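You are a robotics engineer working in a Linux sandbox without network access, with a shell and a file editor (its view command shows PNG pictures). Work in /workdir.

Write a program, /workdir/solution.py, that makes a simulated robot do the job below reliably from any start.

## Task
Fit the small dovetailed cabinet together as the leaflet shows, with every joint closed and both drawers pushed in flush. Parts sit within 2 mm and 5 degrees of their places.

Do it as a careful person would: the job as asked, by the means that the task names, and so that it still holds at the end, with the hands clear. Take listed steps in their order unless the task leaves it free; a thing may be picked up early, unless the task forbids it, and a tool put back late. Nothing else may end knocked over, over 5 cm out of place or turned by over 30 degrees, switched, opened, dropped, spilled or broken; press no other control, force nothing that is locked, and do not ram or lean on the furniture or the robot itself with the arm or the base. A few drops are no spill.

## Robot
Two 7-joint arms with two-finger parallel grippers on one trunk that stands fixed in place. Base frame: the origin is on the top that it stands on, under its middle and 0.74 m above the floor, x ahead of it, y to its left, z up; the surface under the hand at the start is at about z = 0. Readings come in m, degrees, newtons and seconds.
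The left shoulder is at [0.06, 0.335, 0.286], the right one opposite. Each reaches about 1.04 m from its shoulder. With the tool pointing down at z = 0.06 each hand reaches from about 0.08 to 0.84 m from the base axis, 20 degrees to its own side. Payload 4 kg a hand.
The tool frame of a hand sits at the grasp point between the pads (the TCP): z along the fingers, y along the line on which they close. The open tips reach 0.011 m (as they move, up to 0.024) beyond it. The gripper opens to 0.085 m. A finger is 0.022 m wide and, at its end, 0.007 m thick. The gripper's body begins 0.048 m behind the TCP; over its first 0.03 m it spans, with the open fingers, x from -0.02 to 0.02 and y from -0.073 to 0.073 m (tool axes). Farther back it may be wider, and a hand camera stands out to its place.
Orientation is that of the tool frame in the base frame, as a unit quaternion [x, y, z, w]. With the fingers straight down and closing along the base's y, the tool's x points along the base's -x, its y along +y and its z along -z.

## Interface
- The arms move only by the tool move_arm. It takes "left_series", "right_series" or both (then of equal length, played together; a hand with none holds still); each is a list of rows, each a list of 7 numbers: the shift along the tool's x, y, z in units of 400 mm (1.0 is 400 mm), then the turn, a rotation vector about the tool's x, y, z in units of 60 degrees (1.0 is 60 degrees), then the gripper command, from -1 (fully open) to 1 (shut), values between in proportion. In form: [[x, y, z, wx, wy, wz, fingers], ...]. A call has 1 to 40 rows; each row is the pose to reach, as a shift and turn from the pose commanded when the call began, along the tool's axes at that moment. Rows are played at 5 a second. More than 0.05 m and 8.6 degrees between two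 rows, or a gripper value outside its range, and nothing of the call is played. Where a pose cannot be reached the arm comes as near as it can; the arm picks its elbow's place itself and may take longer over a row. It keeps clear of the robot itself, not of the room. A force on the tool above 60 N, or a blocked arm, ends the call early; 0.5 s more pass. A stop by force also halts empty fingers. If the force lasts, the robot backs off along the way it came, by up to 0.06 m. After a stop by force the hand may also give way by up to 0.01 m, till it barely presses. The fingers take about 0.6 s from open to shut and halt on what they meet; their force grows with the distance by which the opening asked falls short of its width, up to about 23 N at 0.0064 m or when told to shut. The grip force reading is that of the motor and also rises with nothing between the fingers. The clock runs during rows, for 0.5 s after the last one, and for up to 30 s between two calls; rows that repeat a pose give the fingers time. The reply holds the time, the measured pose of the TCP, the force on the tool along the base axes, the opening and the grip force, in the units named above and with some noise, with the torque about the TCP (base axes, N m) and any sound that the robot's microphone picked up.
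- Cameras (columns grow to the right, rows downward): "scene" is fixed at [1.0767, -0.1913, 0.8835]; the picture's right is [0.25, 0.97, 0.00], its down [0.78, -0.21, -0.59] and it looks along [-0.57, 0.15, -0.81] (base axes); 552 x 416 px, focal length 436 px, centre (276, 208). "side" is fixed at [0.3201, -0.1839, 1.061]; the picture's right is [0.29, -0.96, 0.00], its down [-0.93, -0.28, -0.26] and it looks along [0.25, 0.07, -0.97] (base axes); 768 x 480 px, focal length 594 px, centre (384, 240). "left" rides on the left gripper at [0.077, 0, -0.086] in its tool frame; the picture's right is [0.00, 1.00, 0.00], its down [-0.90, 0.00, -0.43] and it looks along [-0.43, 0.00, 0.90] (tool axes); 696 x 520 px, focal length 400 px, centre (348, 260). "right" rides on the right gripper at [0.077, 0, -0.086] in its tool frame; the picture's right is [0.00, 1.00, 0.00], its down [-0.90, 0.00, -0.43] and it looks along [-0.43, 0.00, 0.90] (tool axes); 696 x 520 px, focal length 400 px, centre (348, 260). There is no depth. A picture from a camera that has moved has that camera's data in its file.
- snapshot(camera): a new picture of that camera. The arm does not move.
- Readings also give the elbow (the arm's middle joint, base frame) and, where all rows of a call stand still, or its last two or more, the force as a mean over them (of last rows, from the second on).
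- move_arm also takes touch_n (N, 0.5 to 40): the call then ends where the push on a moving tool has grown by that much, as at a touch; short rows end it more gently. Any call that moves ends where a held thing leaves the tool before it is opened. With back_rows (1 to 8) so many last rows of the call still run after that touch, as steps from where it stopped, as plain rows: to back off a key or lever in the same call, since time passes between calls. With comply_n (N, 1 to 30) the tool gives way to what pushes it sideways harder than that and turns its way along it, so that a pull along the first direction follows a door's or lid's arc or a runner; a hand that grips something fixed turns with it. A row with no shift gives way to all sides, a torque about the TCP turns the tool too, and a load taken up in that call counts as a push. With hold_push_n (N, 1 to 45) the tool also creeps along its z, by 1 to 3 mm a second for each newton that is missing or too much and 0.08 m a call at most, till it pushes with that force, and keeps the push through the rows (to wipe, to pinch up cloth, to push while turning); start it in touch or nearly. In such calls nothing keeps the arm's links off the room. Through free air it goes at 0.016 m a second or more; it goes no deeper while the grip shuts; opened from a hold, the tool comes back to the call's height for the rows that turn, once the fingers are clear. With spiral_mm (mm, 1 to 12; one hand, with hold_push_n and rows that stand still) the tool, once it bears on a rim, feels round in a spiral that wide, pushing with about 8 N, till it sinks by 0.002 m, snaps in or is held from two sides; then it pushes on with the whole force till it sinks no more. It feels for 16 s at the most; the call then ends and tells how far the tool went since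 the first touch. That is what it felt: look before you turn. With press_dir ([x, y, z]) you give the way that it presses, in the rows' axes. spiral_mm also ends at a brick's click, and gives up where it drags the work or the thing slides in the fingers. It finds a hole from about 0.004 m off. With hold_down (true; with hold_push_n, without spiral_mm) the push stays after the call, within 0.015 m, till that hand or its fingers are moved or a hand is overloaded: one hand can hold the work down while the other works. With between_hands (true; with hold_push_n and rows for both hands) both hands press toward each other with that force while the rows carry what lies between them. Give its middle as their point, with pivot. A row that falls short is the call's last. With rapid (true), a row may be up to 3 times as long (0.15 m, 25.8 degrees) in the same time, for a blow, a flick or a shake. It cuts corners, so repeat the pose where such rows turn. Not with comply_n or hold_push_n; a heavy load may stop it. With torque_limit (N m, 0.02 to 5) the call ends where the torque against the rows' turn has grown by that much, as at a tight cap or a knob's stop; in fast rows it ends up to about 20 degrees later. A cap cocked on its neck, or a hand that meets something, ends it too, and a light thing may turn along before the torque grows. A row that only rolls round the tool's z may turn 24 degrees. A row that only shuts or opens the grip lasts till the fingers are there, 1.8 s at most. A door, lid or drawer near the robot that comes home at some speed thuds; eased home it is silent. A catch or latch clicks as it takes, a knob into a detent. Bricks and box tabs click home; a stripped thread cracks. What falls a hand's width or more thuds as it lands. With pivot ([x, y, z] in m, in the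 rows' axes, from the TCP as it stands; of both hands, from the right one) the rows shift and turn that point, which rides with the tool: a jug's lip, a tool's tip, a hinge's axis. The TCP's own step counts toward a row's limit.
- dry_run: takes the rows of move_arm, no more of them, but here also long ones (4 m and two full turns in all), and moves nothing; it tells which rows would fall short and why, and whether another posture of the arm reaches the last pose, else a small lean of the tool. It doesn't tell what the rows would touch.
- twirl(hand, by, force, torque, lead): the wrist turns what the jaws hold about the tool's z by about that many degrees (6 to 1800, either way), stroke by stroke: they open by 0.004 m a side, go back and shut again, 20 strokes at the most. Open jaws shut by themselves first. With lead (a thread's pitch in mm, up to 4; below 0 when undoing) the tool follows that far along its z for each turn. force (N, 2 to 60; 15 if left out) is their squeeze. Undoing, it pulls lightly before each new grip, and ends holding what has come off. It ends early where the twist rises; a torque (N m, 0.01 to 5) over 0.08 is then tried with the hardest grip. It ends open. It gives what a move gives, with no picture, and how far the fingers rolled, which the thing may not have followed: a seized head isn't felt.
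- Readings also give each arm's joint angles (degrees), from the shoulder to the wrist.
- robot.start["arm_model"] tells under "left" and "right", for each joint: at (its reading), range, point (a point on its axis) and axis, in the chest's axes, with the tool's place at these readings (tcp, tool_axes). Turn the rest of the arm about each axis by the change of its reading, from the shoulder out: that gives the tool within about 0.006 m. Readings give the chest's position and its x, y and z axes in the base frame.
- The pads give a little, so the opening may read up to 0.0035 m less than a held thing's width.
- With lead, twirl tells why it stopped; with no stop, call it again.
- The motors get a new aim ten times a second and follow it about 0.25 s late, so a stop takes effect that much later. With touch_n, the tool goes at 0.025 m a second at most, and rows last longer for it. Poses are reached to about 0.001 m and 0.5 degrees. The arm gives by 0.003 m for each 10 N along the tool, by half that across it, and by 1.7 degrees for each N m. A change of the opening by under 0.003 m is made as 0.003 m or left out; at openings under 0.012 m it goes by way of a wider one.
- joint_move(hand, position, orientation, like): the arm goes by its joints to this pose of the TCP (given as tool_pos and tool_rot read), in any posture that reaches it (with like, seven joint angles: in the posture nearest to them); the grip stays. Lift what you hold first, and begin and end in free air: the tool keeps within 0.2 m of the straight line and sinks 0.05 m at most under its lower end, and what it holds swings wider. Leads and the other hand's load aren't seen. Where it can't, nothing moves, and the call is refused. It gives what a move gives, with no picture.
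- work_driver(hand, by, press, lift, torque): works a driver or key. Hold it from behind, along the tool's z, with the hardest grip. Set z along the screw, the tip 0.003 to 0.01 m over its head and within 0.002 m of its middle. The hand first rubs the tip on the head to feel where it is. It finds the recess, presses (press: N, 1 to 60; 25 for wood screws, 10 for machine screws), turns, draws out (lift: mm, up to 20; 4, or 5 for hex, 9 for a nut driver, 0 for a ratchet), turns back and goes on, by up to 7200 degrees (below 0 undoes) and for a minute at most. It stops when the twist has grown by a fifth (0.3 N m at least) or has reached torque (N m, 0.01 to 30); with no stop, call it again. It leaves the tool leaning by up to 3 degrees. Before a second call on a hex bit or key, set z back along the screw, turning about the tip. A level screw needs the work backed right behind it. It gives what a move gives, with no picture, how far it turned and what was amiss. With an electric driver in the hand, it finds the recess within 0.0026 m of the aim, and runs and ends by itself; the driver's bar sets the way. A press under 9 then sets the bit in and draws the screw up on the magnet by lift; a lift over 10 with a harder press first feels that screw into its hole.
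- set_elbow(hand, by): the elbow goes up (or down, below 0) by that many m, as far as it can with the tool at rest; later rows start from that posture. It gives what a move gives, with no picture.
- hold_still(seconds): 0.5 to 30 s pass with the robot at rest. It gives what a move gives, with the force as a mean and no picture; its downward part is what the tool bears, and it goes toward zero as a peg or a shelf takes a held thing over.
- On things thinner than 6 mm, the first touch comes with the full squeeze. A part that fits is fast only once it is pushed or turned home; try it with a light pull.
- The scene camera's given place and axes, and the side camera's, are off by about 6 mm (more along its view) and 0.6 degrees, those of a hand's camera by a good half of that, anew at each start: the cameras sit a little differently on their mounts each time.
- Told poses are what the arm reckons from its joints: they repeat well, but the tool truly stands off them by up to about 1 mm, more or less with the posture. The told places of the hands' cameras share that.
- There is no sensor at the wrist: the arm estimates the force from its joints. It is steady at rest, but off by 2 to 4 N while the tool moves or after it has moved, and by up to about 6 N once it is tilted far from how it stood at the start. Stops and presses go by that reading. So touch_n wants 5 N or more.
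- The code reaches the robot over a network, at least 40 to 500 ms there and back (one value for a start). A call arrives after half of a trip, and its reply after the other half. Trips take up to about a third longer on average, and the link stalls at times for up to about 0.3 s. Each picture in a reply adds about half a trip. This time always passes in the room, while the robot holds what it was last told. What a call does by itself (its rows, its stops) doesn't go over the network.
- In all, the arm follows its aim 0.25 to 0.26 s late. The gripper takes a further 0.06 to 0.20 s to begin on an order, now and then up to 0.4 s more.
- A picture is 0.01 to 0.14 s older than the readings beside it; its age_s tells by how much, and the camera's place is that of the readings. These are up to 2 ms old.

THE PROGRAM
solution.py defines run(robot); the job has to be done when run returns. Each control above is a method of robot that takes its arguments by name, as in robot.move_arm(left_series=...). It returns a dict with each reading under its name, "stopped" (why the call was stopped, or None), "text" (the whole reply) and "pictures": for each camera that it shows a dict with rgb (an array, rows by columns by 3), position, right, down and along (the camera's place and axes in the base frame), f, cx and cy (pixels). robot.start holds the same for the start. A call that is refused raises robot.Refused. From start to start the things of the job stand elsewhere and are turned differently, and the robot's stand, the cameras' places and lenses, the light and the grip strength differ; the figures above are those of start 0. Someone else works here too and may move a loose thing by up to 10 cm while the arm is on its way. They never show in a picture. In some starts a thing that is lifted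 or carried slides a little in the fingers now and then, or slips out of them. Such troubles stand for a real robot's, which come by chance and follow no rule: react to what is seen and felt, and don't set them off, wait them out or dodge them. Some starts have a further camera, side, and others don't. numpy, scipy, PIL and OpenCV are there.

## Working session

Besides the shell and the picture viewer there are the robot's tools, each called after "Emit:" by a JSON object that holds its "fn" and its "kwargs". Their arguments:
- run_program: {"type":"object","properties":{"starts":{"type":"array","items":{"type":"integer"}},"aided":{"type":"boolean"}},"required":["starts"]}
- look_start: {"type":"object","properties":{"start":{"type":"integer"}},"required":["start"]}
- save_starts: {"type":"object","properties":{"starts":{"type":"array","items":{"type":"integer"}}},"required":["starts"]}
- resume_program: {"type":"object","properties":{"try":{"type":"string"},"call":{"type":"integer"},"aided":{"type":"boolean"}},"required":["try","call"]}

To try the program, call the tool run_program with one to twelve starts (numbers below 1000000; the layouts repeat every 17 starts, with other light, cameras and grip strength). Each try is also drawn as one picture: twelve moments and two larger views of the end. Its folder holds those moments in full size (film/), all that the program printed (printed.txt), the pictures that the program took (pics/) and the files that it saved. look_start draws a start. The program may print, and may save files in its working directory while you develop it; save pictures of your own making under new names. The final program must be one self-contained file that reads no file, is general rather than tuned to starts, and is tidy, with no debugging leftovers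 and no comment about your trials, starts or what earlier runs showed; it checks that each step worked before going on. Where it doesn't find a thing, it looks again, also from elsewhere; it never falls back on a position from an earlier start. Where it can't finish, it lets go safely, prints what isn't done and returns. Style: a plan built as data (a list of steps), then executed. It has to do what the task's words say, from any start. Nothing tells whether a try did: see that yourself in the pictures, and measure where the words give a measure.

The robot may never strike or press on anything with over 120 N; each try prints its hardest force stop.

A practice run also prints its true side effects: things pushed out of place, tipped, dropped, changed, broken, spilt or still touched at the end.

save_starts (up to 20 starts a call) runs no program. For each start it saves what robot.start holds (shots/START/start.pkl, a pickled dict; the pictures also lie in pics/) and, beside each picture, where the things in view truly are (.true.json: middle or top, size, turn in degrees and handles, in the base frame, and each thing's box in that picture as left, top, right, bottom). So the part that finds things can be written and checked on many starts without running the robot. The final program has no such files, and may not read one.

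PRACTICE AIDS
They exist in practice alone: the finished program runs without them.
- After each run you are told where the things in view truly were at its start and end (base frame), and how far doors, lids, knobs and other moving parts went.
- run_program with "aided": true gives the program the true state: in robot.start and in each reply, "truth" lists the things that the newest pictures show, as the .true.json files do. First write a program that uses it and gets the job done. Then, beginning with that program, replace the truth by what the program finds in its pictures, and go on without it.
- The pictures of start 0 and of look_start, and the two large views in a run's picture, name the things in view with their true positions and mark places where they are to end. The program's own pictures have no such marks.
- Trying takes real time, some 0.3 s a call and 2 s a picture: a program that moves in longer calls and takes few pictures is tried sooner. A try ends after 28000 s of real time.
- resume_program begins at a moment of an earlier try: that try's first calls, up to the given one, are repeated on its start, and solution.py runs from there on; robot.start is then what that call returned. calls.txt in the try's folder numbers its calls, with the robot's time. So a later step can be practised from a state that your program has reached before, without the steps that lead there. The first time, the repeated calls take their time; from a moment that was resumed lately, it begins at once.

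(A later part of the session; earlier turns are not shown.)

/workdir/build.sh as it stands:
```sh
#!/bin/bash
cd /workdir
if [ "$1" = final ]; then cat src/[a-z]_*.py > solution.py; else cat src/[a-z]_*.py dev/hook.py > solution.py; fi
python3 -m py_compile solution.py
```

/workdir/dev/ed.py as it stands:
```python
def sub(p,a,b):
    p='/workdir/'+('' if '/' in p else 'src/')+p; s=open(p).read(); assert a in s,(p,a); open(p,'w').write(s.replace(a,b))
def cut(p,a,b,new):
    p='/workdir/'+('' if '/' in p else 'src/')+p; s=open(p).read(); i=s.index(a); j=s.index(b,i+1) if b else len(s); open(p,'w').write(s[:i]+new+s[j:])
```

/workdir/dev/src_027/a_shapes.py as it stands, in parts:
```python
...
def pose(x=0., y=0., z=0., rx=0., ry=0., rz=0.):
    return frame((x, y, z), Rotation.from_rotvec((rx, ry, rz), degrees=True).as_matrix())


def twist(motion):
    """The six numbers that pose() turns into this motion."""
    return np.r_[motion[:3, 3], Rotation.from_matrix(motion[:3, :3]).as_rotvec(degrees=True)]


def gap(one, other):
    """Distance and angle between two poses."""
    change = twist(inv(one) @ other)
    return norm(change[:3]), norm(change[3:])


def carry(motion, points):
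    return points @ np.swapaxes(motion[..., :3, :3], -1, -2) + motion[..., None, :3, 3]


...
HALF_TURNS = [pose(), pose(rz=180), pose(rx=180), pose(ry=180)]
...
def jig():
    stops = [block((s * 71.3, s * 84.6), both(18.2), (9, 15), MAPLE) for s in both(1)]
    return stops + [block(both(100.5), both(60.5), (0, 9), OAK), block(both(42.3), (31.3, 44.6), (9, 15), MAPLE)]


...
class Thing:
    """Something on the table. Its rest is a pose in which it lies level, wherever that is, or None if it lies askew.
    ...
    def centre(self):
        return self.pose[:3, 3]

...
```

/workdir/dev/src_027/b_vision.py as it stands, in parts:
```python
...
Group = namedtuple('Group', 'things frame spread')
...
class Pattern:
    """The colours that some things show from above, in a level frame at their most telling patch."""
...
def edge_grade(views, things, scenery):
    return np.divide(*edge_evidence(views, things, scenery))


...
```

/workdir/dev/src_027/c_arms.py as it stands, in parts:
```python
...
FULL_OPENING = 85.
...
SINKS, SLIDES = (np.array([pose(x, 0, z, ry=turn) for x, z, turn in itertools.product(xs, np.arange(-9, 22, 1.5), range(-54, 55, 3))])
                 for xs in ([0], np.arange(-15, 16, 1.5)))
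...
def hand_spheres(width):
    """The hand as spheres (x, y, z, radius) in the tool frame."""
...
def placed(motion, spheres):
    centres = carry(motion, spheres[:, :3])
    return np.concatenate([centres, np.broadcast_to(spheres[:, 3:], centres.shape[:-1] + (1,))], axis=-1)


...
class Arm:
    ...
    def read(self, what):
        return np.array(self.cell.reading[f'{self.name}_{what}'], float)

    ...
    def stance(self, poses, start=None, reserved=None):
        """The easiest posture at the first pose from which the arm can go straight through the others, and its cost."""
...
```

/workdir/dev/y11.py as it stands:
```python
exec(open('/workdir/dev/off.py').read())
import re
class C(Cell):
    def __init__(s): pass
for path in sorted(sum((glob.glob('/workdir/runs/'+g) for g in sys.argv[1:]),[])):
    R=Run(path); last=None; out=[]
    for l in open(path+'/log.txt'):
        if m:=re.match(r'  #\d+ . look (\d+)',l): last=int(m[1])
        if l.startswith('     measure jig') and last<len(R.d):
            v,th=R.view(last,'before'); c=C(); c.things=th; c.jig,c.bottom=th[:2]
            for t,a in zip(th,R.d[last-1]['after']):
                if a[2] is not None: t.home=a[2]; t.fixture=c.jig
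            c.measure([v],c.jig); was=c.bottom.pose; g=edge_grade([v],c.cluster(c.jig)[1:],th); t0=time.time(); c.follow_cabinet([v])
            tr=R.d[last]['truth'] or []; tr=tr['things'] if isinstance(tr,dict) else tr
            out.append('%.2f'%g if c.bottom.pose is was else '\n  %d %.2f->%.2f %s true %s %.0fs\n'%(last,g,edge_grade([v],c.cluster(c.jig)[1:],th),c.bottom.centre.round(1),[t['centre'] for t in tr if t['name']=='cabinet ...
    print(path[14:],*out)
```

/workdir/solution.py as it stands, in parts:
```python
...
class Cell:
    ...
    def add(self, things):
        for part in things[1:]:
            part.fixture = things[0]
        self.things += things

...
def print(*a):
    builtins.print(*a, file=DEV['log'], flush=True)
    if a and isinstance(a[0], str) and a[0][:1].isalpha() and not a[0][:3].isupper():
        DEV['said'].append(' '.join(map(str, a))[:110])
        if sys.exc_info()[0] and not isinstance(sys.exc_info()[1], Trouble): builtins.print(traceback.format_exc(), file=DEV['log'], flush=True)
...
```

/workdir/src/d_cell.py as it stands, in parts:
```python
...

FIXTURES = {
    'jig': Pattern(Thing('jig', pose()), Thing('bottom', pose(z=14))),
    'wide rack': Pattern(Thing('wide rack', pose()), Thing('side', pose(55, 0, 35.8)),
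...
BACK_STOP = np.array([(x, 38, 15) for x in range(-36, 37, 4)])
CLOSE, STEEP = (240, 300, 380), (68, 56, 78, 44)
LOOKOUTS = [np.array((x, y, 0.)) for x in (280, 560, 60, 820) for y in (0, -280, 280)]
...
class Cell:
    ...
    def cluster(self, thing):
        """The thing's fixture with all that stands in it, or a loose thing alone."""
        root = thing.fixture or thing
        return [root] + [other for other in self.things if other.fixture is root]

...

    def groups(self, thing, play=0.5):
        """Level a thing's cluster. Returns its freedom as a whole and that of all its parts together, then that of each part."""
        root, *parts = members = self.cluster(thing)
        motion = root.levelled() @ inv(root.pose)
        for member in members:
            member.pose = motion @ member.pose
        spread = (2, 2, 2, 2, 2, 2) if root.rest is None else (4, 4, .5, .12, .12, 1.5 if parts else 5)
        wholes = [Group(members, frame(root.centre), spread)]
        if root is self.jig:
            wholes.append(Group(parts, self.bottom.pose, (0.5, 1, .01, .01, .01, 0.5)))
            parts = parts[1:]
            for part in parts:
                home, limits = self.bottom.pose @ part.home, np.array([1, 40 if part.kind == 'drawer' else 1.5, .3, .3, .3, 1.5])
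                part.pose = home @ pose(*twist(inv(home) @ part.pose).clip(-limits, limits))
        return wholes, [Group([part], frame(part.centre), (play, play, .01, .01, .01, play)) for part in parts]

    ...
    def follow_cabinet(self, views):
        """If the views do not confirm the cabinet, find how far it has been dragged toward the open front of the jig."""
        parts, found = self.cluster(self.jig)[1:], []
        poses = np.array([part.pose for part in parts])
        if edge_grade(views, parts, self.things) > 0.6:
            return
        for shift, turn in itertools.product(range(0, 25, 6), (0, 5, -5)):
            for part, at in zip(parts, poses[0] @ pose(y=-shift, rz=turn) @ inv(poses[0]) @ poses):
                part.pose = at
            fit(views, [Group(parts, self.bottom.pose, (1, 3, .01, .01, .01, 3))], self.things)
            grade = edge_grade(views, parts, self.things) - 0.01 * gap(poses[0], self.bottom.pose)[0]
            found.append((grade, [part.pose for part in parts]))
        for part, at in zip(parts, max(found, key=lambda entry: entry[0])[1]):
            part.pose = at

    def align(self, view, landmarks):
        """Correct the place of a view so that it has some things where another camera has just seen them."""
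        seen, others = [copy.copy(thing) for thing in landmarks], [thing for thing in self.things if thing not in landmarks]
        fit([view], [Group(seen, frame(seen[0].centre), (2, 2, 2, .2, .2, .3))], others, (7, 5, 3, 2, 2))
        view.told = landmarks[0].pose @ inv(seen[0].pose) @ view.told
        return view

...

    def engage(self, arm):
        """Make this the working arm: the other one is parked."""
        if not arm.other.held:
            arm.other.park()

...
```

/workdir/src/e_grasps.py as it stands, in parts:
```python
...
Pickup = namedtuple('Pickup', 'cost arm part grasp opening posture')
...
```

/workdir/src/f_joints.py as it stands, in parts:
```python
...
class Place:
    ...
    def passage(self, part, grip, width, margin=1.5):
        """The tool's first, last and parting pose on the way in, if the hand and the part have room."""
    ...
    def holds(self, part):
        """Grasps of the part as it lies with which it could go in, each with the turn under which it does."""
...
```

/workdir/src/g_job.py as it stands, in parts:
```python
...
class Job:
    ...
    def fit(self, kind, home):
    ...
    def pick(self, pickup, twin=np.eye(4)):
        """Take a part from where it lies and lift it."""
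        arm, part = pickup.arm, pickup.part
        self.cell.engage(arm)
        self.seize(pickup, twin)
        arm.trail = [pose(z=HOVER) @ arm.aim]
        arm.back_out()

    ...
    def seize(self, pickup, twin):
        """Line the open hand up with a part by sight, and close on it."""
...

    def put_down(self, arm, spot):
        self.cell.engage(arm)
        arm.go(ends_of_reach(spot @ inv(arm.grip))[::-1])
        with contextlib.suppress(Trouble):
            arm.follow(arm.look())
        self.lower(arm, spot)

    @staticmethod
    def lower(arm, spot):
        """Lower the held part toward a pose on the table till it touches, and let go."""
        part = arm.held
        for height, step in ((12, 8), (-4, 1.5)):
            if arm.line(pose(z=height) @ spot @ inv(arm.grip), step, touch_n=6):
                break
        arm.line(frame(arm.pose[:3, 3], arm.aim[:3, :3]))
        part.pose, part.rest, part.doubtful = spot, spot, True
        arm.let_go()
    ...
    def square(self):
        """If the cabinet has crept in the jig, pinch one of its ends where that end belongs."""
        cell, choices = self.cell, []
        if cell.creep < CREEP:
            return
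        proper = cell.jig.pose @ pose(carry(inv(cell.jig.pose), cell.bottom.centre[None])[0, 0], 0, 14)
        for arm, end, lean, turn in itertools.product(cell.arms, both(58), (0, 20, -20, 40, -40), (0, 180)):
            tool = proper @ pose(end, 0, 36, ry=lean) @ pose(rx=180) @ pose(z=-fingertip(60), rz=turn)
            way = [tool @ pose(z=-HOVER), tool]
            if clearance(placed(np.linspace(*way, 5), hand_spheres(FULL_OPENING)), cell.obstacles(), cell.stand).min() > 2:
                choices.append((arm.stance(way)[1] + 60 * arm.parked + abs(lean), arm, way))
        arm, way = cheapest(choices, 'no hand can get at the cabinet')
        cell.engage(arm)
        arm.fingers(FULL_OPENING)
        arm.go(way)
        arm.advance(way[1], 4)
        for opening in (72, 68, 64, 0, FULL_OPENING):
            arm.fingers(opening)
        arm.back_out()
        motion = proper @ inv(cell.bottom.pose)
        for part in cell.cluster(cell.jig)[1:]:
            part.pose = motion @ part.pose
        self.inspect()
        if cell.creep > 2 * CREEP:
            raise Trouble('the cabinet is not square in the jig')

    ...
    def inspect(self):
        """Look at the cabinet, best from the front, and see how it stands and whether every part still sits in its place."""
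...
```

```bash
cd /workdir; cat > /tmp/e.py <<'EOF'
exec(open('/workdir/dev/ed.py').read())
f='/workdir/src/d_cell.py'
sub(f,"""CLOSE, STEEP =""","""IN_JIG, JIG_PLAY = pose(z=14), ((-1.5, -45, 0, 0, 0, -9), (1.5, 1.7, 0, 0, 0, 9))
CLOSE, STEEP =""")
sub(f,"""        if root is self.jig:
            wholes.append(""","""        if root is self.jig:
            self.move_cabinet(root.pose @ IN_JIG @ pose(*twist(inv(root.pose @ IN_JIG) @ self.bottom.pose).clip(*JIG_PLAY)))
            wholes.append(""")
sub(f,"""    def groups(self, thing, play=0.5):""","""    def move_cabinet(self, at):
        \"\"\"Think of the bottom as standing at this pose, with all that is fitted to it.\"\"\"
        motion = at @ inv(self.bottom.pose)
        for part in self.cluster(self.jig)[1:]:
            part.pose = motion @ part.pose

    def groups(self, thing, play=0.5):""")
cut(f,"""        parts, found = self.cluster(self.jig)[1:], []""","""    def align(""","""        parts, was, found = self.cluster(self.jig)[1:], self.bottom.pose, []
        if edge_grade(views, parts, self.things) > 0.6:
            return
        for shift, turn in itertools.product(range(0, 25, 6), (0, 5, -5)):
            self.move_cabinet(was @ pose(y=-shift, rz=turn))
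            fit(views, [Group(parts, self.bottom.pose, (1, 3, .01, .01, .01, 3))], self.things)
            found.append((edge_grade(views, parts, self.things) - 0.01 * gap(was, self.bottom.pose)[0], self.bottom.pose))
        self.move_cabinet(max(found, key=lambda entry: entry[0])[1])

""")
g='/workdir/src/g_job.py'
sub(g,"""        motion = proper @ inv(cell.bottom.pose)
        for part in cell.cluster(cell.jig)[1:]:
            part.pose = motion @ part.pose
        self.inspect()""","""        cell.move_cabinet(proper)
        self.inspect()""")
sub(f,"""FIXTURES = {
    'jig': Pattern(Thing('jig', pose()), Thing('bottom', pose(z=14))),""","""IN_JIG, JIG_PLAY = pose(z=14), ((-1.5, -45, 0, 0, 0, -9), (1.5, 1.7, 0, 0, 0, 9))
FIXTURES = {
    'jig': Pattern(Thing('jig', pose()), Thing('bottom', IN_JIG)),""")
sub(f,"""IN_JIG, JIG_PLAY = pose(z=14), ((-1.5, -45, 0, 0, 0, -9), (1.5, 1.7, 0, 0, 0, 9))
CLOSE, STEEP =""","""CLOSE, STEEP =""")
sub(g,"""proper = cell.jig.pose @ pose(carry(inv(cell.jig.pose), cell.bottom.centre[None])[0, 0], 0, 14)""","""proper = cell.jig.pose @ IN_JIG @ pose(x=(inv(cell.jig.pose) @ cell.bottom.pose)[0, 3])""")
EOF
cat dev/ed.py; python3 /tmp/e.py; sed -n 1,10p src/d_cell.py; grep -n "def follow_cabinet" -A16 src/d_cell.py; ./build.sh; python3 dev/y11.py '029_start501002' '029_start142'
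```

```text
def sub(p,a,b):
    p='/workdir/'+('' if '/' in p else 'src/')+p; s=open(p).read(); assert a in s,(p,a); open(p,'w').write(s.replace(a,b))
def cut(p,a,b,new):
    p='/workdir/'+('' if '/' in p else 'src/')+p; s=open(p).read(); i=s.index(a); j=s.index(b,i+1) if b else len(s); open(p,'w').write(s[:i]+new+s[j:])
# ------------------------------------------------------------------------------ the table

FIXTURES = {
    'jig': Pattern(Thing('jig', pose()), Thing('bottom', pose(z=14))),
    'wide rack': Pattern(Thing('wide rack', pose()), Thing('side', pose(55, 0, 35.8)),
                         Thing('side', pose(-55, 0, 35.8, ry=180)), Thing('divider', pose(z=28.7))),
    'long rack': Pattern(Thing('long rack', pose()), Thing('back panel', pose(z=27.7))),
}
LEAFLET = Pattern(Thing('leaflet', pose()))
WANTED = ['wide rack', 'long rack', 'top', 'drawer', 'drawer', 'handle']
101:    def follow_cabinet(self, views):
102-        """If the views do not confirm the cabinet, find how far it has been dragged toward the open front of the jig."""
103-        parts, found = self.cluster(self.jig)[1:], []
104-        poses = np.array([part.pose for part in parts])
105-        if edge_grade(views, parts, self.things) > 0.6:
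106-            return
107-        for shift, turn in itertools.product(range(0, 25, 6), (0, 5, -5)):
108-            for part, at in zip(parts, poses[0] @ pose(y=-shift, rz=turn) @ inv(poses[0]) @ poses):
109-                part.pose = at
110-            fit(views, [Group(parts, self.bottom.pose, (1, 3, .01, .01, .01, 3))], self.things)
111-            grade = edge_grade(views, parts, self.things) - 0.01 * gap(poses[0], self.bottom.pose)[0]
112-            found.append((grade, [part.pose for part in parts]))
113-        for part, at in zip(parts, max(found, key=lambda entry: entry[0])[1]):
114-            part.pose = at
115-
116-    def align(self, view, landmarks):
117-        """Correct the place of a view so that it has some things where another camera has just seen them."""
029_start142 0.85 0.88 0.89 0.89 0.80 0.81
029_start501002 0.92 0.74 
  52 0.36->0.80 [579.8 -14.7  14.3] true [[0.58, -0.015, 0.014]] 1s
 
  130 0.28->0.29 [514.5  -6.5  13.8] true [[0.581, -0.008, 0.014]] 0s
 
  206 0.23->0.23 [514.5  -6.5  14.1] true [[0.581, -0.007, 0.014]] 0s
 
  293 0.20->0.23 [512.5  -5.8  13.8] true [[0.581, -0.007, 0.014]] 0s
 
  368 0.25->0.30 [514.5  -5.4  13.9] true [[0.581, -0.006, 0.014]] 0s
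 
  380 0.24->0.24 [514.2  -5.7  14.2] true [[0.581, -0.006, 0.014]] 0s
 
  393 0.22->0.23 [514.4  -5.4  14.2] true [[0.581, -0.006, 0.014]] 0s
Traceback (most recent call last):
  File "/tmp/e.py", line 3, in <module>
    sub(f,"""CLOSE, STEEP =""","""IN_JIG, JIG_PLAY = pose(z=14), ((-1.5, -45, 0, 0, 0, -9), (1.5, 1.7, 0, 0, 0, 9))
    ~~~^^^^^^^^^^^^^^^^^^^^^^^^^^^^^^^^^^^^^^^^^^^^^^^^^^^^^^^^^^^^^^^^^^^^^^^^^^^^^^^^^^^^^^^^^^^^^^^^^^^^^^^^^^^^
  File "<string>", line 2, in sub
FileNotFoundError: [Errno 2] No such file or directory: '/workdir//workdir/src/d_cell.py'
```

```bash
cd /workdir; sed -i "s#f='/workdir/src/d_cell.py'#f='d_cell.py'#; s#g='/workdir/src/g_job.py'#g='g_job.py'#" /tmp/e.py; python3 /tmp/e.py; sed -n 1,10p src/d_cell.py; grep -n "def follow_cabinet" -A12 src/d_cell.py; ./build.sh; python3 dev/y11.py '029_start501002' '029_start142'
```

```text
# ------------------------------------------------------------------------------ the table

IN_JIG, JIG_PLAY = pose(z=14), ((-1.5, -45, 0, 0, 0, -9), (1.5, 1.7, 0, 0, 0, 9))
FIXTURES = {
    'jig': Pattern(Thing('jig', pose()), Thing('bottom', IN_JIG)),
    'wide rack': Pattern(Thing('wide rack', pose()), Thing('side', pose(55, 0, 35.8)),
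                         Thing('side', pose(-55, 0, 35.8, ry=180)), Thing('divider', pose(z=28.7))),
    'long rack': Pattern(Thing('long rack', pose()), Thing('back panel', pose(z=27.7))),
}
LEAFLET = Pattern(Thing('leaflet', pose()))
109:    def follow_cabinet(self, views):
110-        """If the views do not confirm the cabinet, find how far it has been dragged toward the open front of the jig."""
111-        parts, was, found = self.cluster(self.jig)[1:], self.bottom.pose, []
112-        if edge_grade(views, parts, self.things) > 0.6:
113-            return
114-        for shift, turn in itertools.product(range(0, 25, 6), (0, 5, -5)):
115-            self.move_cabinet(was @ pose(y=-shift, rz=turn))
116-            fit(views, [Group(parts, self.bottom.pose, (1, 3, .01, .01, .01, 3))], self.things)
117-            found.append((edge_grade(views, parts, self.things) - 0.01 * gap(was, self.bottom.pose)[0], self.bottom.pose))
118-        self.move_cabinet(max(found, key=lambda entry: entry[0])[1])
119-
120-    def align(self, view, landmarks):
121-        """Correct the place of a view so that it has some things where another camera has just seen them."""
029_start142 0.85 0.88 0.89 0.89 0.80 0.81
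029_start501002 0.92 0.74 
  52 0.36->0.80 [579.7 -14.7  14.4] true [[0.58, -0.015, 0.014]] 1s
 0.88 0.87 0.61 0.88 0.90 0.90
```

Emit:
{"fn": "run_program", "kwargs": {"starts": [501002,157,158,159,160,161], "aided": true}}

```text
start 501002: the program ran to its end; ended at 872 s after 454 calls; force stops 0; side effects: none; picture: runs/030_start501002/film.png
truly, at the start (base frame, m): cabinet top middle [0.648, -0.142, 0.005], turned 14.0 degrees; cabinet side middle [0.295, -0.085, 0.036], turned 180.0 degrees; small drawer middle [0.826, -0.177, 0.02], turned 163.0 degrees; cabinet side middle [0.405, -0.085, 0.036], turned 0.0 degrees; small drawer middle [0.602, 0.135, 0.02], turned -156.0 degrees; divider middle [0.35, -0.085, 0.029], turned 0.0 degrees; back panel middle [0.35, 0.067, 0.028], turned 0.0 degrees; cabinet handle middle [0.582, -0.098, 0.015], turned -6.0 degrees; leaflet middle [0.625, 0.319, 0.133], turned 1.0 degrees; cabinet bottom middle [0.58, -0.005, 0.014], turned 0.0 degrees
truly, at the end (base frame, m): cabinet top middle [0.58, -0.005, 0.064], turned 0.0 degrees; cabinet side middle [0.514, -0.005, 0.039], turned -180.0 degrees; small drawer middle [0.547, -0.018, 0.039], turned 0.0 degrees; cabinet side middle [0.645, -0.005, 0.039], turned 0.0 degrees; small drawer middle [0.612, -0.016, 0.039], turned 0.0 degrees; divider middle [0.58, -0.011, 0.039], turned 0.0 degrees; back panel middle [0.58, 0.017, 0.039], turned 0.0 degrees; cabinet handle middle [0.58, -0.005, 0.077], turned 0.0 degrees
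real 1196 cpu 176 ['Trouble: the back panel slipped out of the right hand.', 'Trouble: the handle slipped out of the right hand.', 'The cabinet is together.']

start 157: the program ran to its end; ended at 689 s after 340 calls; force stops 0; side effects: none; picture: runs/030_start157/film.png
truly, at the start (base frame, m): cabinet top middle [0.158, -0.051, 0.005], turned -112.0 degrees; cabinet side middle [0.215, 0.305, 0.036], turned 90.0 degrees; small drawer middle [0.431, 0.109, 0.02], turned 135.0 degrees; cabinet side middle [0.215, 0.195, 0.036], turned -90.0 degrees; small drawer middle [0.378, -0.169, 0.02], turned 71.0 degrees; divider middle [0.215, 0.25, 0.029], turned -90.0 degrees; back panel middle [0.367, 0.25, 0.028], turned -90.0 degrees; cabinet handle middle [0.221, 0.381, 0.015], turned 81.0 degrees; leaflet middle [0.623, -0.098, 0.133], turned -90.0 degrees; cabinet bottom middle [0.295, 0.02, 0.014], turned -90.0 degrees
truly, at the end (base frame, m): cabinet top middle [0.295, 0.021, 0.064], turned -91.0 degrees; cabinet side middle [0.296, 0.086, 0.039], turned 89.0 degrees; small drawer middle [0.283, -0.011, 0.039], turned -90.0 degrees; cabinet side middle [0.294, -0.045, 0.039], turned -91.0 degrees; small drawer middle [0.283, 0.053, 0.039], turned -90.0 degrees; divider middle [0.29, 0.021, 0.039], turned -90.0 degrees; back panel middle [0.317, 0.02, 0.039], turned -90.0 degrees; cabinet handle middle [0.295, 0.021, 0.077], turned 89.0 degrees
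real 937 cpu 99 ['Trouble: the top is not where it was seen.', 'The cabinet is together.']

start 158: the program ran to its end; ended at 693 s after 352 calls; force stops 0; side effects: none; picture: runs/030_start158/film.png
truly, at the start (base frame, m): cabinet top middle [0.293, -0.15, 0.005], turned 42.0 degrees; cabinet side middle [0.165, 0.305, 0.036], turned 90.0 degrees; small drawer middle [0.166, -0.302, 0.02], turned 163.0 degrees; cabinet side middle [0.165, 0.195, 0.036], turned -90.0 degrees; small drawer middle [0.135, -0.113, 0.02], turned -159.0 degrees; divider middle [0.165, 0.25, 0.029], turned -90.0 degrees; back panel middle [0.317, 0.25, 0.028], turned -90.0 degrees; cabinet handle middle [0.137, -0.019, 0.015], turned -44.0 degrees; leaflet middle [0.582, 0.021, 0.133], turned -90.0 degrees; cabinet bottom middle [0.245, 0.02, 0.014], turned -90.0 degrees
truly, at the end (base frame, m): cabinet top middle [0.245, 0.02, 0.064], turned -90.0 degrees; cabinet side middle [0.244, 0.086, 0.039], turned 90.0 degrees; small drawer middle [0.232, 0.052, 0.039], turned -89.0 degrees; cabinet side middle [0.245, -0.045, 0.039], turned -89.0 degrees; small drawer middle [0.234, -0.011, 0.039], turned -90.0 degrees; divider middle [0.239, 0.02, 0.039], turned -90.0 degrees; back panel middle [0.266, 0.021, 0.039], turned -90.0 degrees; cabinet handle middle [0.245, 0.02, 0.077], turned -89.0 degrees
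real 965 cpu 132 ['Trouble: the drawer is not where it was seen.', 'The cabinet is together.']

start 159: the program ran to its end; ended at 568 s after 304 calls; force stops 0; side effects: none; picture: runs/030_start159/film.png
truly, at the start (base frame, m): cabinet top middle [0.352, -0.079, 0.005], turned -160.0 degrees; cabinet side middle [0.215, 0.355, 0.036], turned 90.0 degrees; small drawer middle [0.085, -0.183, 0.02], turned -138.0 degrees; cabinet side middle [0.215, 0.245, 0.036], turned -90.0 degrees; small drawer middle [0.201, -0.214, 0.02], turned -178.0 degrees; divider middle [0.215, 0.3, 0.029], turned -90.0 degrees; back panel middle [0.367, 0.3, 0.028], turned -90.0 degrees; cabinet handle middle [0.177, 0.019, 0.015], turned -22.0 degrees; leaflet middle [0.581, 0.094, 0.133], turned -88.0 degrees; cabinet bottom middle [0.295, 0.07, 0.014], turned -90.0 degrees
truly, at the end (base frame, m): cabinet top middle [0.295, 0.07, 0.064], turned -90.0 degrees; cabinet side middle [0.295, 0.136, 0.039], turned 89.0 degrees; small drawer middle [0.283, 0.038, 0.039], turned -90.0 degrees; cabinet side middle [0.294, 0.005, 0.039], turned -90.0 degrees; small drawer middle [0.283, 0.103, 0.039], turned -90.0 degrees; divider middle [0.289, 0.071, 0.039], turned -90.0 degrees; back panel middle [0.316, 0.07, 0.039], turned -90.0 degrees; cabinet handle middle [0.294, 0.071, 0.077], turned -91.0 degrees
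real 846 cpu 106 ['The cabinet is together.']

start 160: the program ran to its end; ended at 530 s after 306 calls; force stops 0; side effects: none; picture: runs/030_start160/film.png
truly, at the start (base frame, m): cabinet top middle [0.206, -0.044, 0.005], turned -151.0 degrees; cabinet side middle [0.755, 0.035, 0.036], turned 0.0 degrees; small drawer middle [0.29, -0.16, 0.02], turned -71.0 degrees; cabinet side middle [0.645, 0.035, 0.036], turned -180.0 degrees; small drawer middle [0.223, 0.136, 0.02], turned -152.0 degrees; divider middle [0.7, 0.035, 0.029], turned -180.0 degrees; back panel middle [0.7, -0.117, 0.028], turned -180.0 degrees; cabinet handle middle [0.631, 0.107, 0.015], turned 171.0 degrees; cabinet bottom middle [0.47, -0.045, 0.014], turned -180.0 degrees; leaflet middle [0.59, -0.329, 0.133], turned -179.0 degrees
truly, at the end (base frame, m): cabinet top middle [0.471, -0.045, 0.064], turned 180.0 degrees; cabinet side middle [0.536, -0.045, 0.039], turned 0.0 degrees; small drawer middle [0.502, -0.033, 0.039], turned -180.0 degrees; cabinet side middle [0.405, -0.045, 0.039], turned 180.0 degrees; small drawer middle [0.439, -0.033, 0.039], turned -180.0 degrees; divider middle [0.47, -0.04, 0.039], turned 180.0 degrees; back panel middle [0.47, -0.066, 0.039], turned 180.0 degrees; cabinet handle middle [0.471, -0.045, 0.077], turned 180.0 degrees
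real 795 cpu 100 ['The cabinet is together.']

start 161: the program ran to its end; ended at 740 s after 341 calls; force stops 0; side effects: none; picture: runs/030_start161/film.png
truly, at the start (base frame, m): cabinet top middle [0.936, -0.066, 0.005], turned -99.0 degrees; cabinet side middle [0.295, -0.085, 0.036], turned 180.0 degrees; small drawer middle [0.551, 0.087, 0.02], turned 11.0 degrees; cabinet side middle [0.405, -0.085, 0.036], turned 0.0 degrees; small drawer middle [0.718, 0.022, 0.02], turned 77.0 degrees; divider middle [0.35, -0.085, 0.029], turned 0.0 degrees; back panel middle [0.35, 0.067, 0.028], turned 0.0 degrees; cabinet handle middle [0.451, -0.097, 0.015], turned -70.0 degrees; leaflet middle [0.691, 0.285, 0.133], turned -12.0 degrees; cabinet bottom middle [0.58, -0.005, 0.014], turned 0.0 degrees
truly, at the end (base frame, m): cabinet top middle [0.581, -0.006, 0.064], turned 0.0 degrees; cabinet side middle [0.515, -0.006, 0.039], turned -180.0 degrees; small drawer middle [0.548, -0.018, 0.039], turned 0.0 degrees; cabinet side middle [0.646, -0.005, 0.039], turned 0.0 degrees; small drawer middle [0.612, -0.017, 0.039], turned 0.0 degrees; divider middle [0.58, -0.011, 0.039], turned 0.0 degrees; back panel middle [0.58, 0.016, 0.039], turned 0.0 degrees; cabinet handle middle [0.581, -0.006, 0.077], turned 0.0 degrees
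real 1043 cpu 193 ['The cabinet is together.']
```

```bash
cd /workdir; cp -r src dev/src_030; cat src/e_grasps.py; for r in runs/030_start*; do echo $r; grep -c "^  #" $r/log.txt; grep "STOP" $r/log.txt | cut -c1-170 | grep -v "touch" | head -5; done
```

```text
# --------------------------------------------------------------------------------- grasps

Pinch = namedtuple('Pinch', 'axis box cost')
Pinch.__doc__ = """Two opposite faces of a box in a part, along one of the part's axes, that the pads can close on."""

Grasp = namedtuple('Grasp', 'cost grip width')
Grasp.__doc__ = """A hold on a part; the grip is the part's pose in the tool frame."""

Pickup = namedtuple('Pickup', 'cost arm part grasp opening posture')
Stroke = namedtuple('Stroke', 'cost arm part way')

PINCHES = {
    'side': [Pinch(1, (both(5), both(30), both(29.65)), 0), Pinch(0, (both(5), (-30, 19.45), both(19.9)), 35),
             Pinch(2, (both(5), both(4), both(29.65)), 20)],
    'back panel': [Pinch(axis, (both(63.5), both(1.9), both(19.85)), 0) for axis in (1, 2)],
    'divider': [Pinch(axis, (both(3.85), both(24.3), both(22.8)), 0) for axis in (0, 1, 2)],
    'top': [Pinch(axis, (both(59.6), both(30), both(5)), 0) for axis in (1, 2)],
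    'handle': [Pinch(0, (both(36), both(6), (4.5, 14.5)), 0), Pinch(1, (both(36), both(6), (4.5, 14.5)), 45),
               Pinch(2, (both(14), both(6), (4.5, 14.5)), 20)],
    'drawer': [Pinch(0, (both(27.5), (-18, 29), both(19.5)), 0), Pinch(2, (both(27.2), (-18, 29), both(19.5)), 20),
               Pinch(1, (both(27), (-18, -12.15), both(19.5)), 30), Pinch(1, (both(23), (26.3, 30), both(19.5)), 30),
               Pinch(1, (both(27), (-18, 30), both(19.5)), 20)],
}
PAD = np.array([(x, 0, -back) for x in np.arange(-10.5, 11) for back in np.arange(0.5, 30)])
RAKE_OPENING = 25.


def grasps(part):
    """The ways to take a part from above as it lies, the best first."""
    result = []
    for pinch in PINCHES[part.kind]:
        axis, box = part.pose[:3, pinch.axis], np.array(list(itertools.product(*pinch.box)))
        if abs(axis[2]) > 0.35:
            continue
        along = max([*part.pose[:3, :3].T, *-part.pose[:3, :3].T], key=lambda direction: direction @ np.cross(axis, Z))
        local = inv(frame(carry(part.pose, box).mean(0), np.array([along, axis, np.cross(along, axis)]).T)) @ part.pose
        length, width, height = np.ptp(carry(local, box), axis=0)
        for lean, turn, depth in itertools.product(range(-60, 61, 10), (0, 180), (22, 14, 8, 5, 2.6)):
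            tip = pose(ry=lean) @ pose(rx=180) @ pose(rz=turn)
            tip[2, 3] = height / 2 - depth - carry(tip, PAD)[:, 2].min()
            pad = carry(tip, PAD)
            pad = pad[abs(pad[:, 2]) < height / 2, 0]
            for shift in (0, 7, -7, 14, -14, 22, -22, 34, -34, 48, -48):
                if abs(shift) < length / 2 and (area := (abs(pad - pad.mean() + shift) < length / 2).sum()) > 12:
                    tool = frame((shift - pad.mean(), 0, 0)) @ tip @ frame(-fingertip(width) * Z)
                    cost = pinch.cost + 300 / np.sqrt(area) + 0.4 * abs(shift) + 0.15 * abs(lean)
                    result.append(Grasp(cost, inv(tool) @ local, width))
    return sorted(result, key=lambda grasp: grasp.cost)


def ends_of_reach(tool):
    """The tool's poses on its way to a grasp from behind, and away from it upward."""
    return [tool @ pose(z=-HOVER), tool, pose(z=HOVER) @ tool]


def opening_for(cell, part, grasp, margin=1.):
    """The widest useful opening with which a hand gets to a grasp, or None."""
    tool = part.pose @ inv(grasp.grip)
    if clearance(placed(tool, hand_spheres(grasp.width)), cell.obstacles(part), cell.stand) > margin - 0.2:
        way = np.array([tool @ frame(-back * Z) for back in (0, 6, 15, 30, HOVER)])
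        for opening in np.minimum(grasp.width + np.array([20, 12, 7]), FULL_OPENING):
            if clearance(placed(way, hand_spheres(opening)), cell.obstacles(), cell.stand).min() > margin:
                return opening


def pickups(cell, part, grasp):
    """The arms that can take the part by this grasp, and how."""
    way = ends_of_reach(part.pose @ inv(grasp.grip))
    if (opening := opening_for(cell, part, grasp)) and all(cell.in_sight(part.centre, tool) for tool in way[:2]):
        for arm in cell.arms:
            posture, cost = arm.stance(way)
            if posture is not None:
                cost += grasp.cost + (grasp.width + 20 - opening) / 2 + 25 * arm.parked
                cost += 40 * sum(np.less(gap(grasp.grip, grip), (20, 25)).all() for grip in arm.tried)
                yield Pickup(cost, arm, part, grasp, opening, posture)


def room_to_let_go(cell, part, tool, width, margin=0.5):
    way = np.array([tool @ frame(-back * Z) for back in (0, 10, 25, HOVER)])
    return all(clearance(placed(way, hand_spheres(opening)), cell.obstacles(part), cell.stand).min() > margin
               for opening in (width, min(width + 12, FULL_OPENING)))


def free_spots(cell, part):
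    """Places on the table with room for the part and a hand, those in the middle first."""
    spots = np.array([(x, y, 0.) for x in range(180, 750, 60) for y in range(-360, 361, 60)])
    radius = norm(part.shape.high) + 45
    for thing in cell.obstacles(part):
        local = carry(inv(thing.pose), spots + thing.centre * Z)
        spots = spots[norm(local - local.clip(thing.shape.low, thing.shape.high), axis=1) > radius]
    ahead = carry(inv(cell.jig.pose), spots)
    in_the_way = (abs(ahead[:, 0]) < 160) & (ahead[:, 1] < 0) & (ahead[:, 1] > -260)
    return spots[(norm(spots - (420, 0, 0), axis=1) + 150 * in_the_way).argsort()]


def landings(cell, arm, part, grasp, start, rests):
    """Some poses on the table in which an arm can put down what it holds by this grasp, each after its cost, best first."""
    result = []
    for rest, spot, heading in itertools.product(rests, free_spots(cell, part)[:16:2], range(0, 360, 30)):
        place = pose(*spot, rz=heading) @ rest
        tool = place @ inv(grasp.grip)
        if len(result) < 36 and abs(tool[2, 1]) < 0.3 and tool[2, 2] < -0.45 and room_to_let_go(cell, part, tool, grasp.width):
            if (cost := arm.stance(ends_of_reach(tool)[::-1], start)[1]) < np.inf:
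                result.append((cost, place))
    return sorted(result, key=lambda landing: landing[0])


def sweep(grasp, backs):
    """Where a hand's spheres come in the part's frame while it opens and goes back from a grasp, high over the table."""
    tools = pose(z=999) @ inv(grasp.grip) @ frame(np.outer(backs, -Z))
    return np.vstack([placed(tools[0], hand_spheres(grasp.width)), *placed(tools, hand_spheres(min(grasp.width + 14, FULL_OPENING)))])


def meeting(cell, giver, part, grasp, hold):
    """The best pose in the air at which one arm offers a part by a grasp, and how the other takes it by a hold; or None."""
    taker, best, least = giver.other, None, np.inf
    across = unit(grasp.grip[2, :3] - hold.grip[2, :3]) * -np.sign(giver.linkage.shoulder[1])
    aside = unit(np.cross(across, np.eye(3)[abs(across).argmin()]))
    level = frame((0, 0, 0), np.array([aside, across, np.cross(aside, across)]))
    for spot, heading, roll in itertools.product(free_spots(cell, part)[:9:3], (0, 25, -25), range(0, 360, 30)):
        at = pose(*spot[:2], 190, rz=heading) @ pose(ry=roll) @ level
        ways = [ends_of_reach(at @ inv(each.grip)) for each in (grasp, hold)]
        hands = np.vstack([placed(tool, hand_spheres(FULL_OPENING)) for way in ways for tool in way])
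        if max(way[1][2, 2] for way in ways) < 0.2 and clearance(hands, cell.obstacles(part), cell.stand) > 1.5 * MARGIN:
            (offer, cost), (posture, more) = giver.stance(ways[0][1::-1]), taker.stance(ways[1])
            if cost + more < least and clearance(giver.linkage.spheres(offer), [], taker.linkage.spheres(posture)) > 30:
                best, least = (at, Pickup(cost + more, taker, part, hold, min(hold.width + 14, FULL_OPENING), posture)), cost + more
    return best


def strokes(cell, part, shift):
    """The ways to draw a part over the table by a shift, with the fingertips behind it."""
    corners, others, hand = carry(part.pose, part.shape.corners), cell.obstacles(part), hand_spheres(RAKE_OPENING)
    slides = frame(np.linspace(0 * shift, shift, 12))
    if clearance(placed(slides[3:], as_spheres(corners + 5 * Z)), others).min() < 2:
        return
    away = frame(part.centre * (1, 1, 0)) @ pose(rz=heading_of(-shift))
    for lean, turn, aside in itertools.product(range(0, 61, 10), (0, 180), (0, 8, -8)):
        tool = pose(y=aside, ry=-lean) @ pose(rx=180) @ pose(rz=turn)
        tool[2, 3] = max(2.5, corners[:, 2].max() - 12) - carry(tool, PAD + fingertip(RAKE_OPENING) * Z)[:, 2].min()
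        starts = away @ frame(np.outer(range(150, -30, -3), X)) @ tool
        start = starts[max(0, (clearance(placed(starts, hand), [part]) > 2).argmin() - 3)]
        way = np.vstack([[pose(z=HOVER) @ start], slides @ start])
        if clearance(placed(way, hand), others, cell.stand).min() > 2:
            way = way[[0, 1, 6, -1]]
            for arm in cell.arms:
                yield Stroke(arm.stance(way)[1] + 0.3 * lean + abs(aside) + 25 * arm.parked, arm, part, way)


def rake(cell, part):
    """The best stroke that draws a part to where a hand can take it, or None."""
    best, least = None, np.inf
    for length, heading in itertools.product((60, 120, 180, 210, 250, 320), range(0, 360, 15)):
        shift = length * pose(rz=heading)[:3, 0]
        if 0.2 * length + 60 < least and 200 < norm(part.centre + shift) < 800:
            stroke = min(strokes(cell, part, shift), key=lambda stroke: stroke.cost, default=None)
            if stroke and stroke.cost < least:
                with part.moved_to(frame(shift) @ part.pose):
                    choices = itertools.islice((grasp for grasp in grasps(part) if opening_for(cell, part, grasp)), 30)
                    onward = first(pickup for grasp in choices for pickup in pickups(cell, part, grasp))
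                if onward and (cost := 0.2 * length + stroke.cost + onward.cost) < least:
                    best, least = stroke, cost
    return best
runs/030_start157
340
runs/030_start158
352
  #292 l joint  [ 423.7 -174.1  101. ] q [  53.   39.    5.  103.  -60.   13. -144.] dq 57 w 54.7 t 565 STOP REFUSED  
  #292 l joint  [ 423.7 -174.1  101. ] q [  53.   39.    5.  103.  -60.   13. -144.] dq 28 w 54.7 t 565 STOP REFUSED  
runs/030_start159
304
runs/030_start160
306
runs/030_start161
341
  #180 l joint  [ 762.3 -120.6   87.9] q [ 22.  71.   1.  36. -41.  53.  72.] dq 81 w 59.9 t 418 STOP REFUSED  
  #181 l joint  [ 718.9 -186.9  139.5] q [ 33.  56.  -2.  70. -66.  11.  64.] dq 39 w 59.9 t 422 STOP REFUSED  
runs/030_start501002
454
```

```bash
cd /workdir; ./build.sh final; python3 - <<'EOF'
import ast,re,collections
s=open('solution.py').read(); t=ast.parse(s)
names=collections.Counter(re.findall(r'[A-Za-z_][A-Za-z_0-9]*',s))
defs=set()
for n in ast.walk(t):
    if isinstance(n,(ast.FunctionDef,ast.ClassDef)): defs.add(n.name)
    if isinstance(n,ast.Name) and isinstance(n.ctx,ast.Store): defs.add(n.id)
    if isinstance(n,ast.Attribute) and isinstance(n.ctx,ast.Store): defs.add(n.attr)
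    if isinstance(n,ast.arg): defs.add(n.arg)
    if isinstance(n,ast.alias): defs.add((n.asname or n.name).split('.')[0])
print('once:',[d for d in defs if names[d]<2])
# unused locals/args
for f in ast.walk(t):
    if isinstance(f,ast.FunctionDef):
        st={n.id for n in ast.walk(f) if isinstance(n,ast.Name) and isinstance(n.ctx,ast.Store)}|{a.arg for a in f.args.args}
        ld={n.id for n in ast.walk(f) if isinstance(n,ast.Name) and isinstance(n.ctx,ast.Load)}
        if u:=st-ld-{'_'}: print(f.name,u)
print(max(map(len,s.split('\n'))), len(s.split('\n')))
print([i+1 for i,l in enumerate(s.split('\n')) if len(l)>130])
for m in re.finditer(r'\n+# -{10}.*\n+',s): print(repr(m[0][:6]),repr(m[0][-16:]))
print([l for l in s.split('\n') if 'print(' in l or 'open(' in l])
print([l.strip() for l in s.split('\n') if '#' in l and '---' not in l])
EOF
python3 -m pyflakes solution.py 2>&1 | head
```

```text
once: ['run']
hides {'eye'}
body {'self'}
engage {'self'}
pick {'part'}
138 2245
[303, 516, 665, 785, 1164, 1585, 1601, 1804, 1816, 1818, 2119]
'\n\n\n# -' '-------- poses\n\n'
'\n\n\n# -' '------- shapes\n\n'
'\n\n\n# -' '------- vision\n\n'
'\n\n\n# -' '--------- arms\n\n'
'\n\n# --' '---- the table\n\n'
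'\n\n\n# -' '------- grasps\n\n'
'\n\n\n# -' '-- the cabinet\n\n'
'\n\n\n# -' '------ the job\n\n'
["            print(f'Trouble: {trouble}.')", '        print(f\'Not done: {"; ".join(step.name for step in PLAN[index:])}.\')', "        print('The cabinet is together.')"]
['# Upward faces against the table: mean and spread of log(red / green), log(blue / green) and log(green).', "# How far those of a pale face may be off where it is too bright for the camera's red.", '# Steps aside for a part that catches: in the plane of the pads, where its place is least sure, and across it.', '# How far a drawer may stand out, how much deeper it looks from the front than it is, and how far the cabinet may creep.']
python3.13: No module named pyflakes
```

```bash
cd /workdir; for n in 303 516 665 785 1164 1585 1601 1804 1816 1818 2119; do sed -n "${n}p" solution.py; done; grep -n "def body" -B1 -A3 src/c_arms.py; grep -n "\.body(\|engage(" src/*.py | wc -l
```

```text
    'side': [Mouth(pose(ry=turn) @ pose(s * 3, 21.6, 19.9), (0.9, 1), ((-s * 5.5, 0), (0, -6)), 0.45) for s, turn in ((-1, 0), (1, 180))],
        seen = np.where(shape.rounded[index], facing.sum(2) == 1, facing.any(2)) & (self.pick(self.range, pixels) > abs(local[..., 2]))
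            yield [Thing(thing.kind, placings(best) @ self.offset @ thing.pose, None if askew else thing.pose) for thing in self.things]
SINKS, SLIDES = (np.array([pose(x, 0, z, ry=turn) for x, z, turn in itertools.product(xs, np.arange(-9, 22, 1.5), range(-54, 55, 3))])
        for (far, distance), (low, elevation), heading in itertools.product(enumerate(distances), enumerate(elevations), headings):
    return np.vstack([placed(tools[0], hand_spheres(grasp.width)), *placed(tools, hand_spheres(min(grasp.width + 14, FULL_OPENING)))])
                best, least = (at, Pickup(cost + more, taker, part, hold, min(hold.width + 14, FULL_OPENING), posture)), cost + more
                holds = [(grasp, twin) for grasp, twin in self.holds(part)[:300] if self.passage(part, grasp.grip @ twin, grasp.width)]
        """For each of some (arm, grasp) that lets the other arm take the part over and bring it here: how, and with which turn."""
            holds = [grasp for grasp, twin in self.holds(part) if twin is HALF_TURNS[0] and self.passage(part, grasp.grip, grasp.width)]
                choices.append((arm.stance(way)[1] + 60 * arm.parked + abs(lean - 15) / 2 + 60 * (finger[1, 0] > 0), arm, way, finger))
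273-
274:    def body(self, width, load=None):
275-        """The hand and what it holds, given as (thing, grip), as spheres in the tool frame."""
276-        spheres = hand_spheres(width)
277-        if load:
13
```

```bash
cd /workdir; cat > /tmp/e.py <<'EOF'
exec(open('/workdir/dev/ed.py').read())
sub('a_shapes.py',"""((-s * 5.5, 0), (0, -6)), 0.45) for s, turn in ((-1, 0), (1, 180))],""","""((-s * 5.5, 0), (0, -6)), 0.45)
             for s, turn in ((-1, 0), (1, 180))],""")
sub('b_vision.py',"""        seen = np.where(shape.rounded[index], facing.sum(2) == 1, facing.any(2)) & (self.pick(self.range, pixels) > abs(local[..., 2]))
""","""        seen = np.where(shape.rounded[index], facing.sum(2) == 1, facing.any(2))
        seen &= self.pick(self.range, pixels) > abs(local[..., 2])
""")
sub('b_vision.py',"""None if askew else thing.pose) for thing in self.things]""","""None if askew else thing.pose)
                   for thing in self.things]""")
sub('c_arms.py',"""SINKS, SLIDES = (np.array([pose(x, 0, z, ry=turn) for x, z, turn in itertools.product(xs, np.arange(-9, 22, 1.5), range(-54, 55, 3))])
                 for xs in ([0], np.arange(-15, 16, 1.5)))""","""SINKS, SLIDES = (np.array([pose(x, 0, z, ry=turn) for x in xs for z in np.arange(-9, 22, 1.5) for turn in range(-54, 55, 3)])
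                 for xs in ([0], np.arange(-15, 16, 1.5)))""")
sub('c_arms.py',"""        for (far, distance), (low, elevation), heading in itertools.product(enumerate(distances), enumerate(elevations), headings):
""","""        choices = itertools.product(enumerate(distances), enumerate(elevations), headings)
        for (far, distance), (low, elevation), heading in choices:
""")
sub('c_arms.py',"""    def body(self, width, load=None):""","""    @staticmethod
    def body(width, load=None):""")
sub('d_cell.py',"""    def engage(self, arm):""","""    @staticmethod
    def engage(arm):""")
sub('e_grasps.py',"""    return np.vstack([placed(tools[0], hand_spheres(grasp.width)), *placed(tools, hand_spheres(min(grasp.width + 14, FULL_OPENING)))])
""","""    shut, opened = hand_spheres(grasp.width), hand_spheres(min(grasp.width + 14, FULL_OPENING))
    return np.vstack([placed(tools[0], shut), *placed(tools, opened)])
""")
sub('e_grasps.py',"""                best, least = (at, Pickup(cost + more, taker, part, hold, min(hold.width + 14, FULL_OPENING), posture)), cost + more
""","""                least = cost + more
                best = at, Pickup(least, taker, part, hold, min(hold.width + 14, FULL_OPENING), posture)
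""")
sub('f_joints.py',"""self.holds(part)[:300] if self.passage(part, grasp.grip @ twin, grasp.width)]""","""self.holds(part)[:300]
                         if self.passage(part, grasp.grip @ twin, grasp.width)]""")
sub('f_joints.py',"""For each of some (arm, grasp) that lets the other arm take the part over and bring it here: how, and with which turn.""","""For each offer (arm, grasp) that lets the other arm take the part over and bring it here: how, and with which turn.""")
sub('f_joints.py',"""            holds = [grasp for grasp, twin in self.holds(part) if twin is HALF_TURNS[0] and self.passage(part, grasp.grip, grasp.width)]""","""            holds = [grasp for grasp, twin in self.holds(part)
                     if twin is HALF_TURNS[0] and self.passage(part, grasp.grip, grasp.width)]""")
sub('g_job.py',"""                choices.append((arm.stance(way)[1] + 60 * arm.parked + abs(lean - 15) / 2 + 60 * (finger[1, 0] > 0), arm, way, finger))""","""                cost = arm.stance(way)[1] + 60 * arm.parked + abs(lean - 15) / 2 + 60 * (finger[1, 0] > 0)
                choices.append((cost, arm, way, finger))""")
sub('g_job.py',"""        arm, part = pickup.arm, pickup.part
        self.cell.engage(arm)
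        self.seize(pickup, twin)""","""        arm = pickup.arm
        self.cell.engage(arm)
        self.seize(pickup, twin)""")
EOF
python3 /tmp/e.py; echo >> src/c_arms.py; ./build.sh final; python3 - <<'EOF'
import re
s=open('/workdir/solution.py').read()
print([(i+1,len(l)) for i,l in enumerate(s.split('\n')) if len(l)>130], '\n\n\n\n' in s, [repr(m[0][:4]) for m in re.finditer(r'\n+# -{10}.*\n+',s)])
EOF
tail -75 solution.py | head -20; grep -n "KeyError\|except " solution.py; timeout 300 python3 -c "
import time;t=time.time();import solution;print(time.time()-t)"
```

```text
[] False ["'\\n\\n\\n#'", "'\\n\\n\\n#'", "'\\n\\n\\n#'", "'\\n\\n\\n#'", "'\\n\\n\\n#'", "'\\n\\n\\n#'", "'\\n\\n\\n#'", "'\\n\\n\\n#'"]
    def set_down(self, arm):
        """Put the held part straight down, whichever way up it is."""
        part = arm.held
        self.lower(arm, pose(z=-carry(part.pose, part.shape.corners)[:, 2].min()) @ part.pose)
        part.lose()

    def withdraw(self):
        for arm in self.cell.arms:
            if arm.held:
                self.set_down(arm)
            arm.park()

    def attempt(self, action, *arguments):
        """Do an action; returns whether it worked."""
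        try:
            action(self, *arguments)
        except (Trouble, ValueError, LookupError) as trouble:
            print(f'Trouble: {trouble}.')
            return False
        return True
959:        except self.cell.robot.Refused as refusal:
2198:        except (Trouble, ValueError, LookupError) as trouble:
1.079575777053833
```

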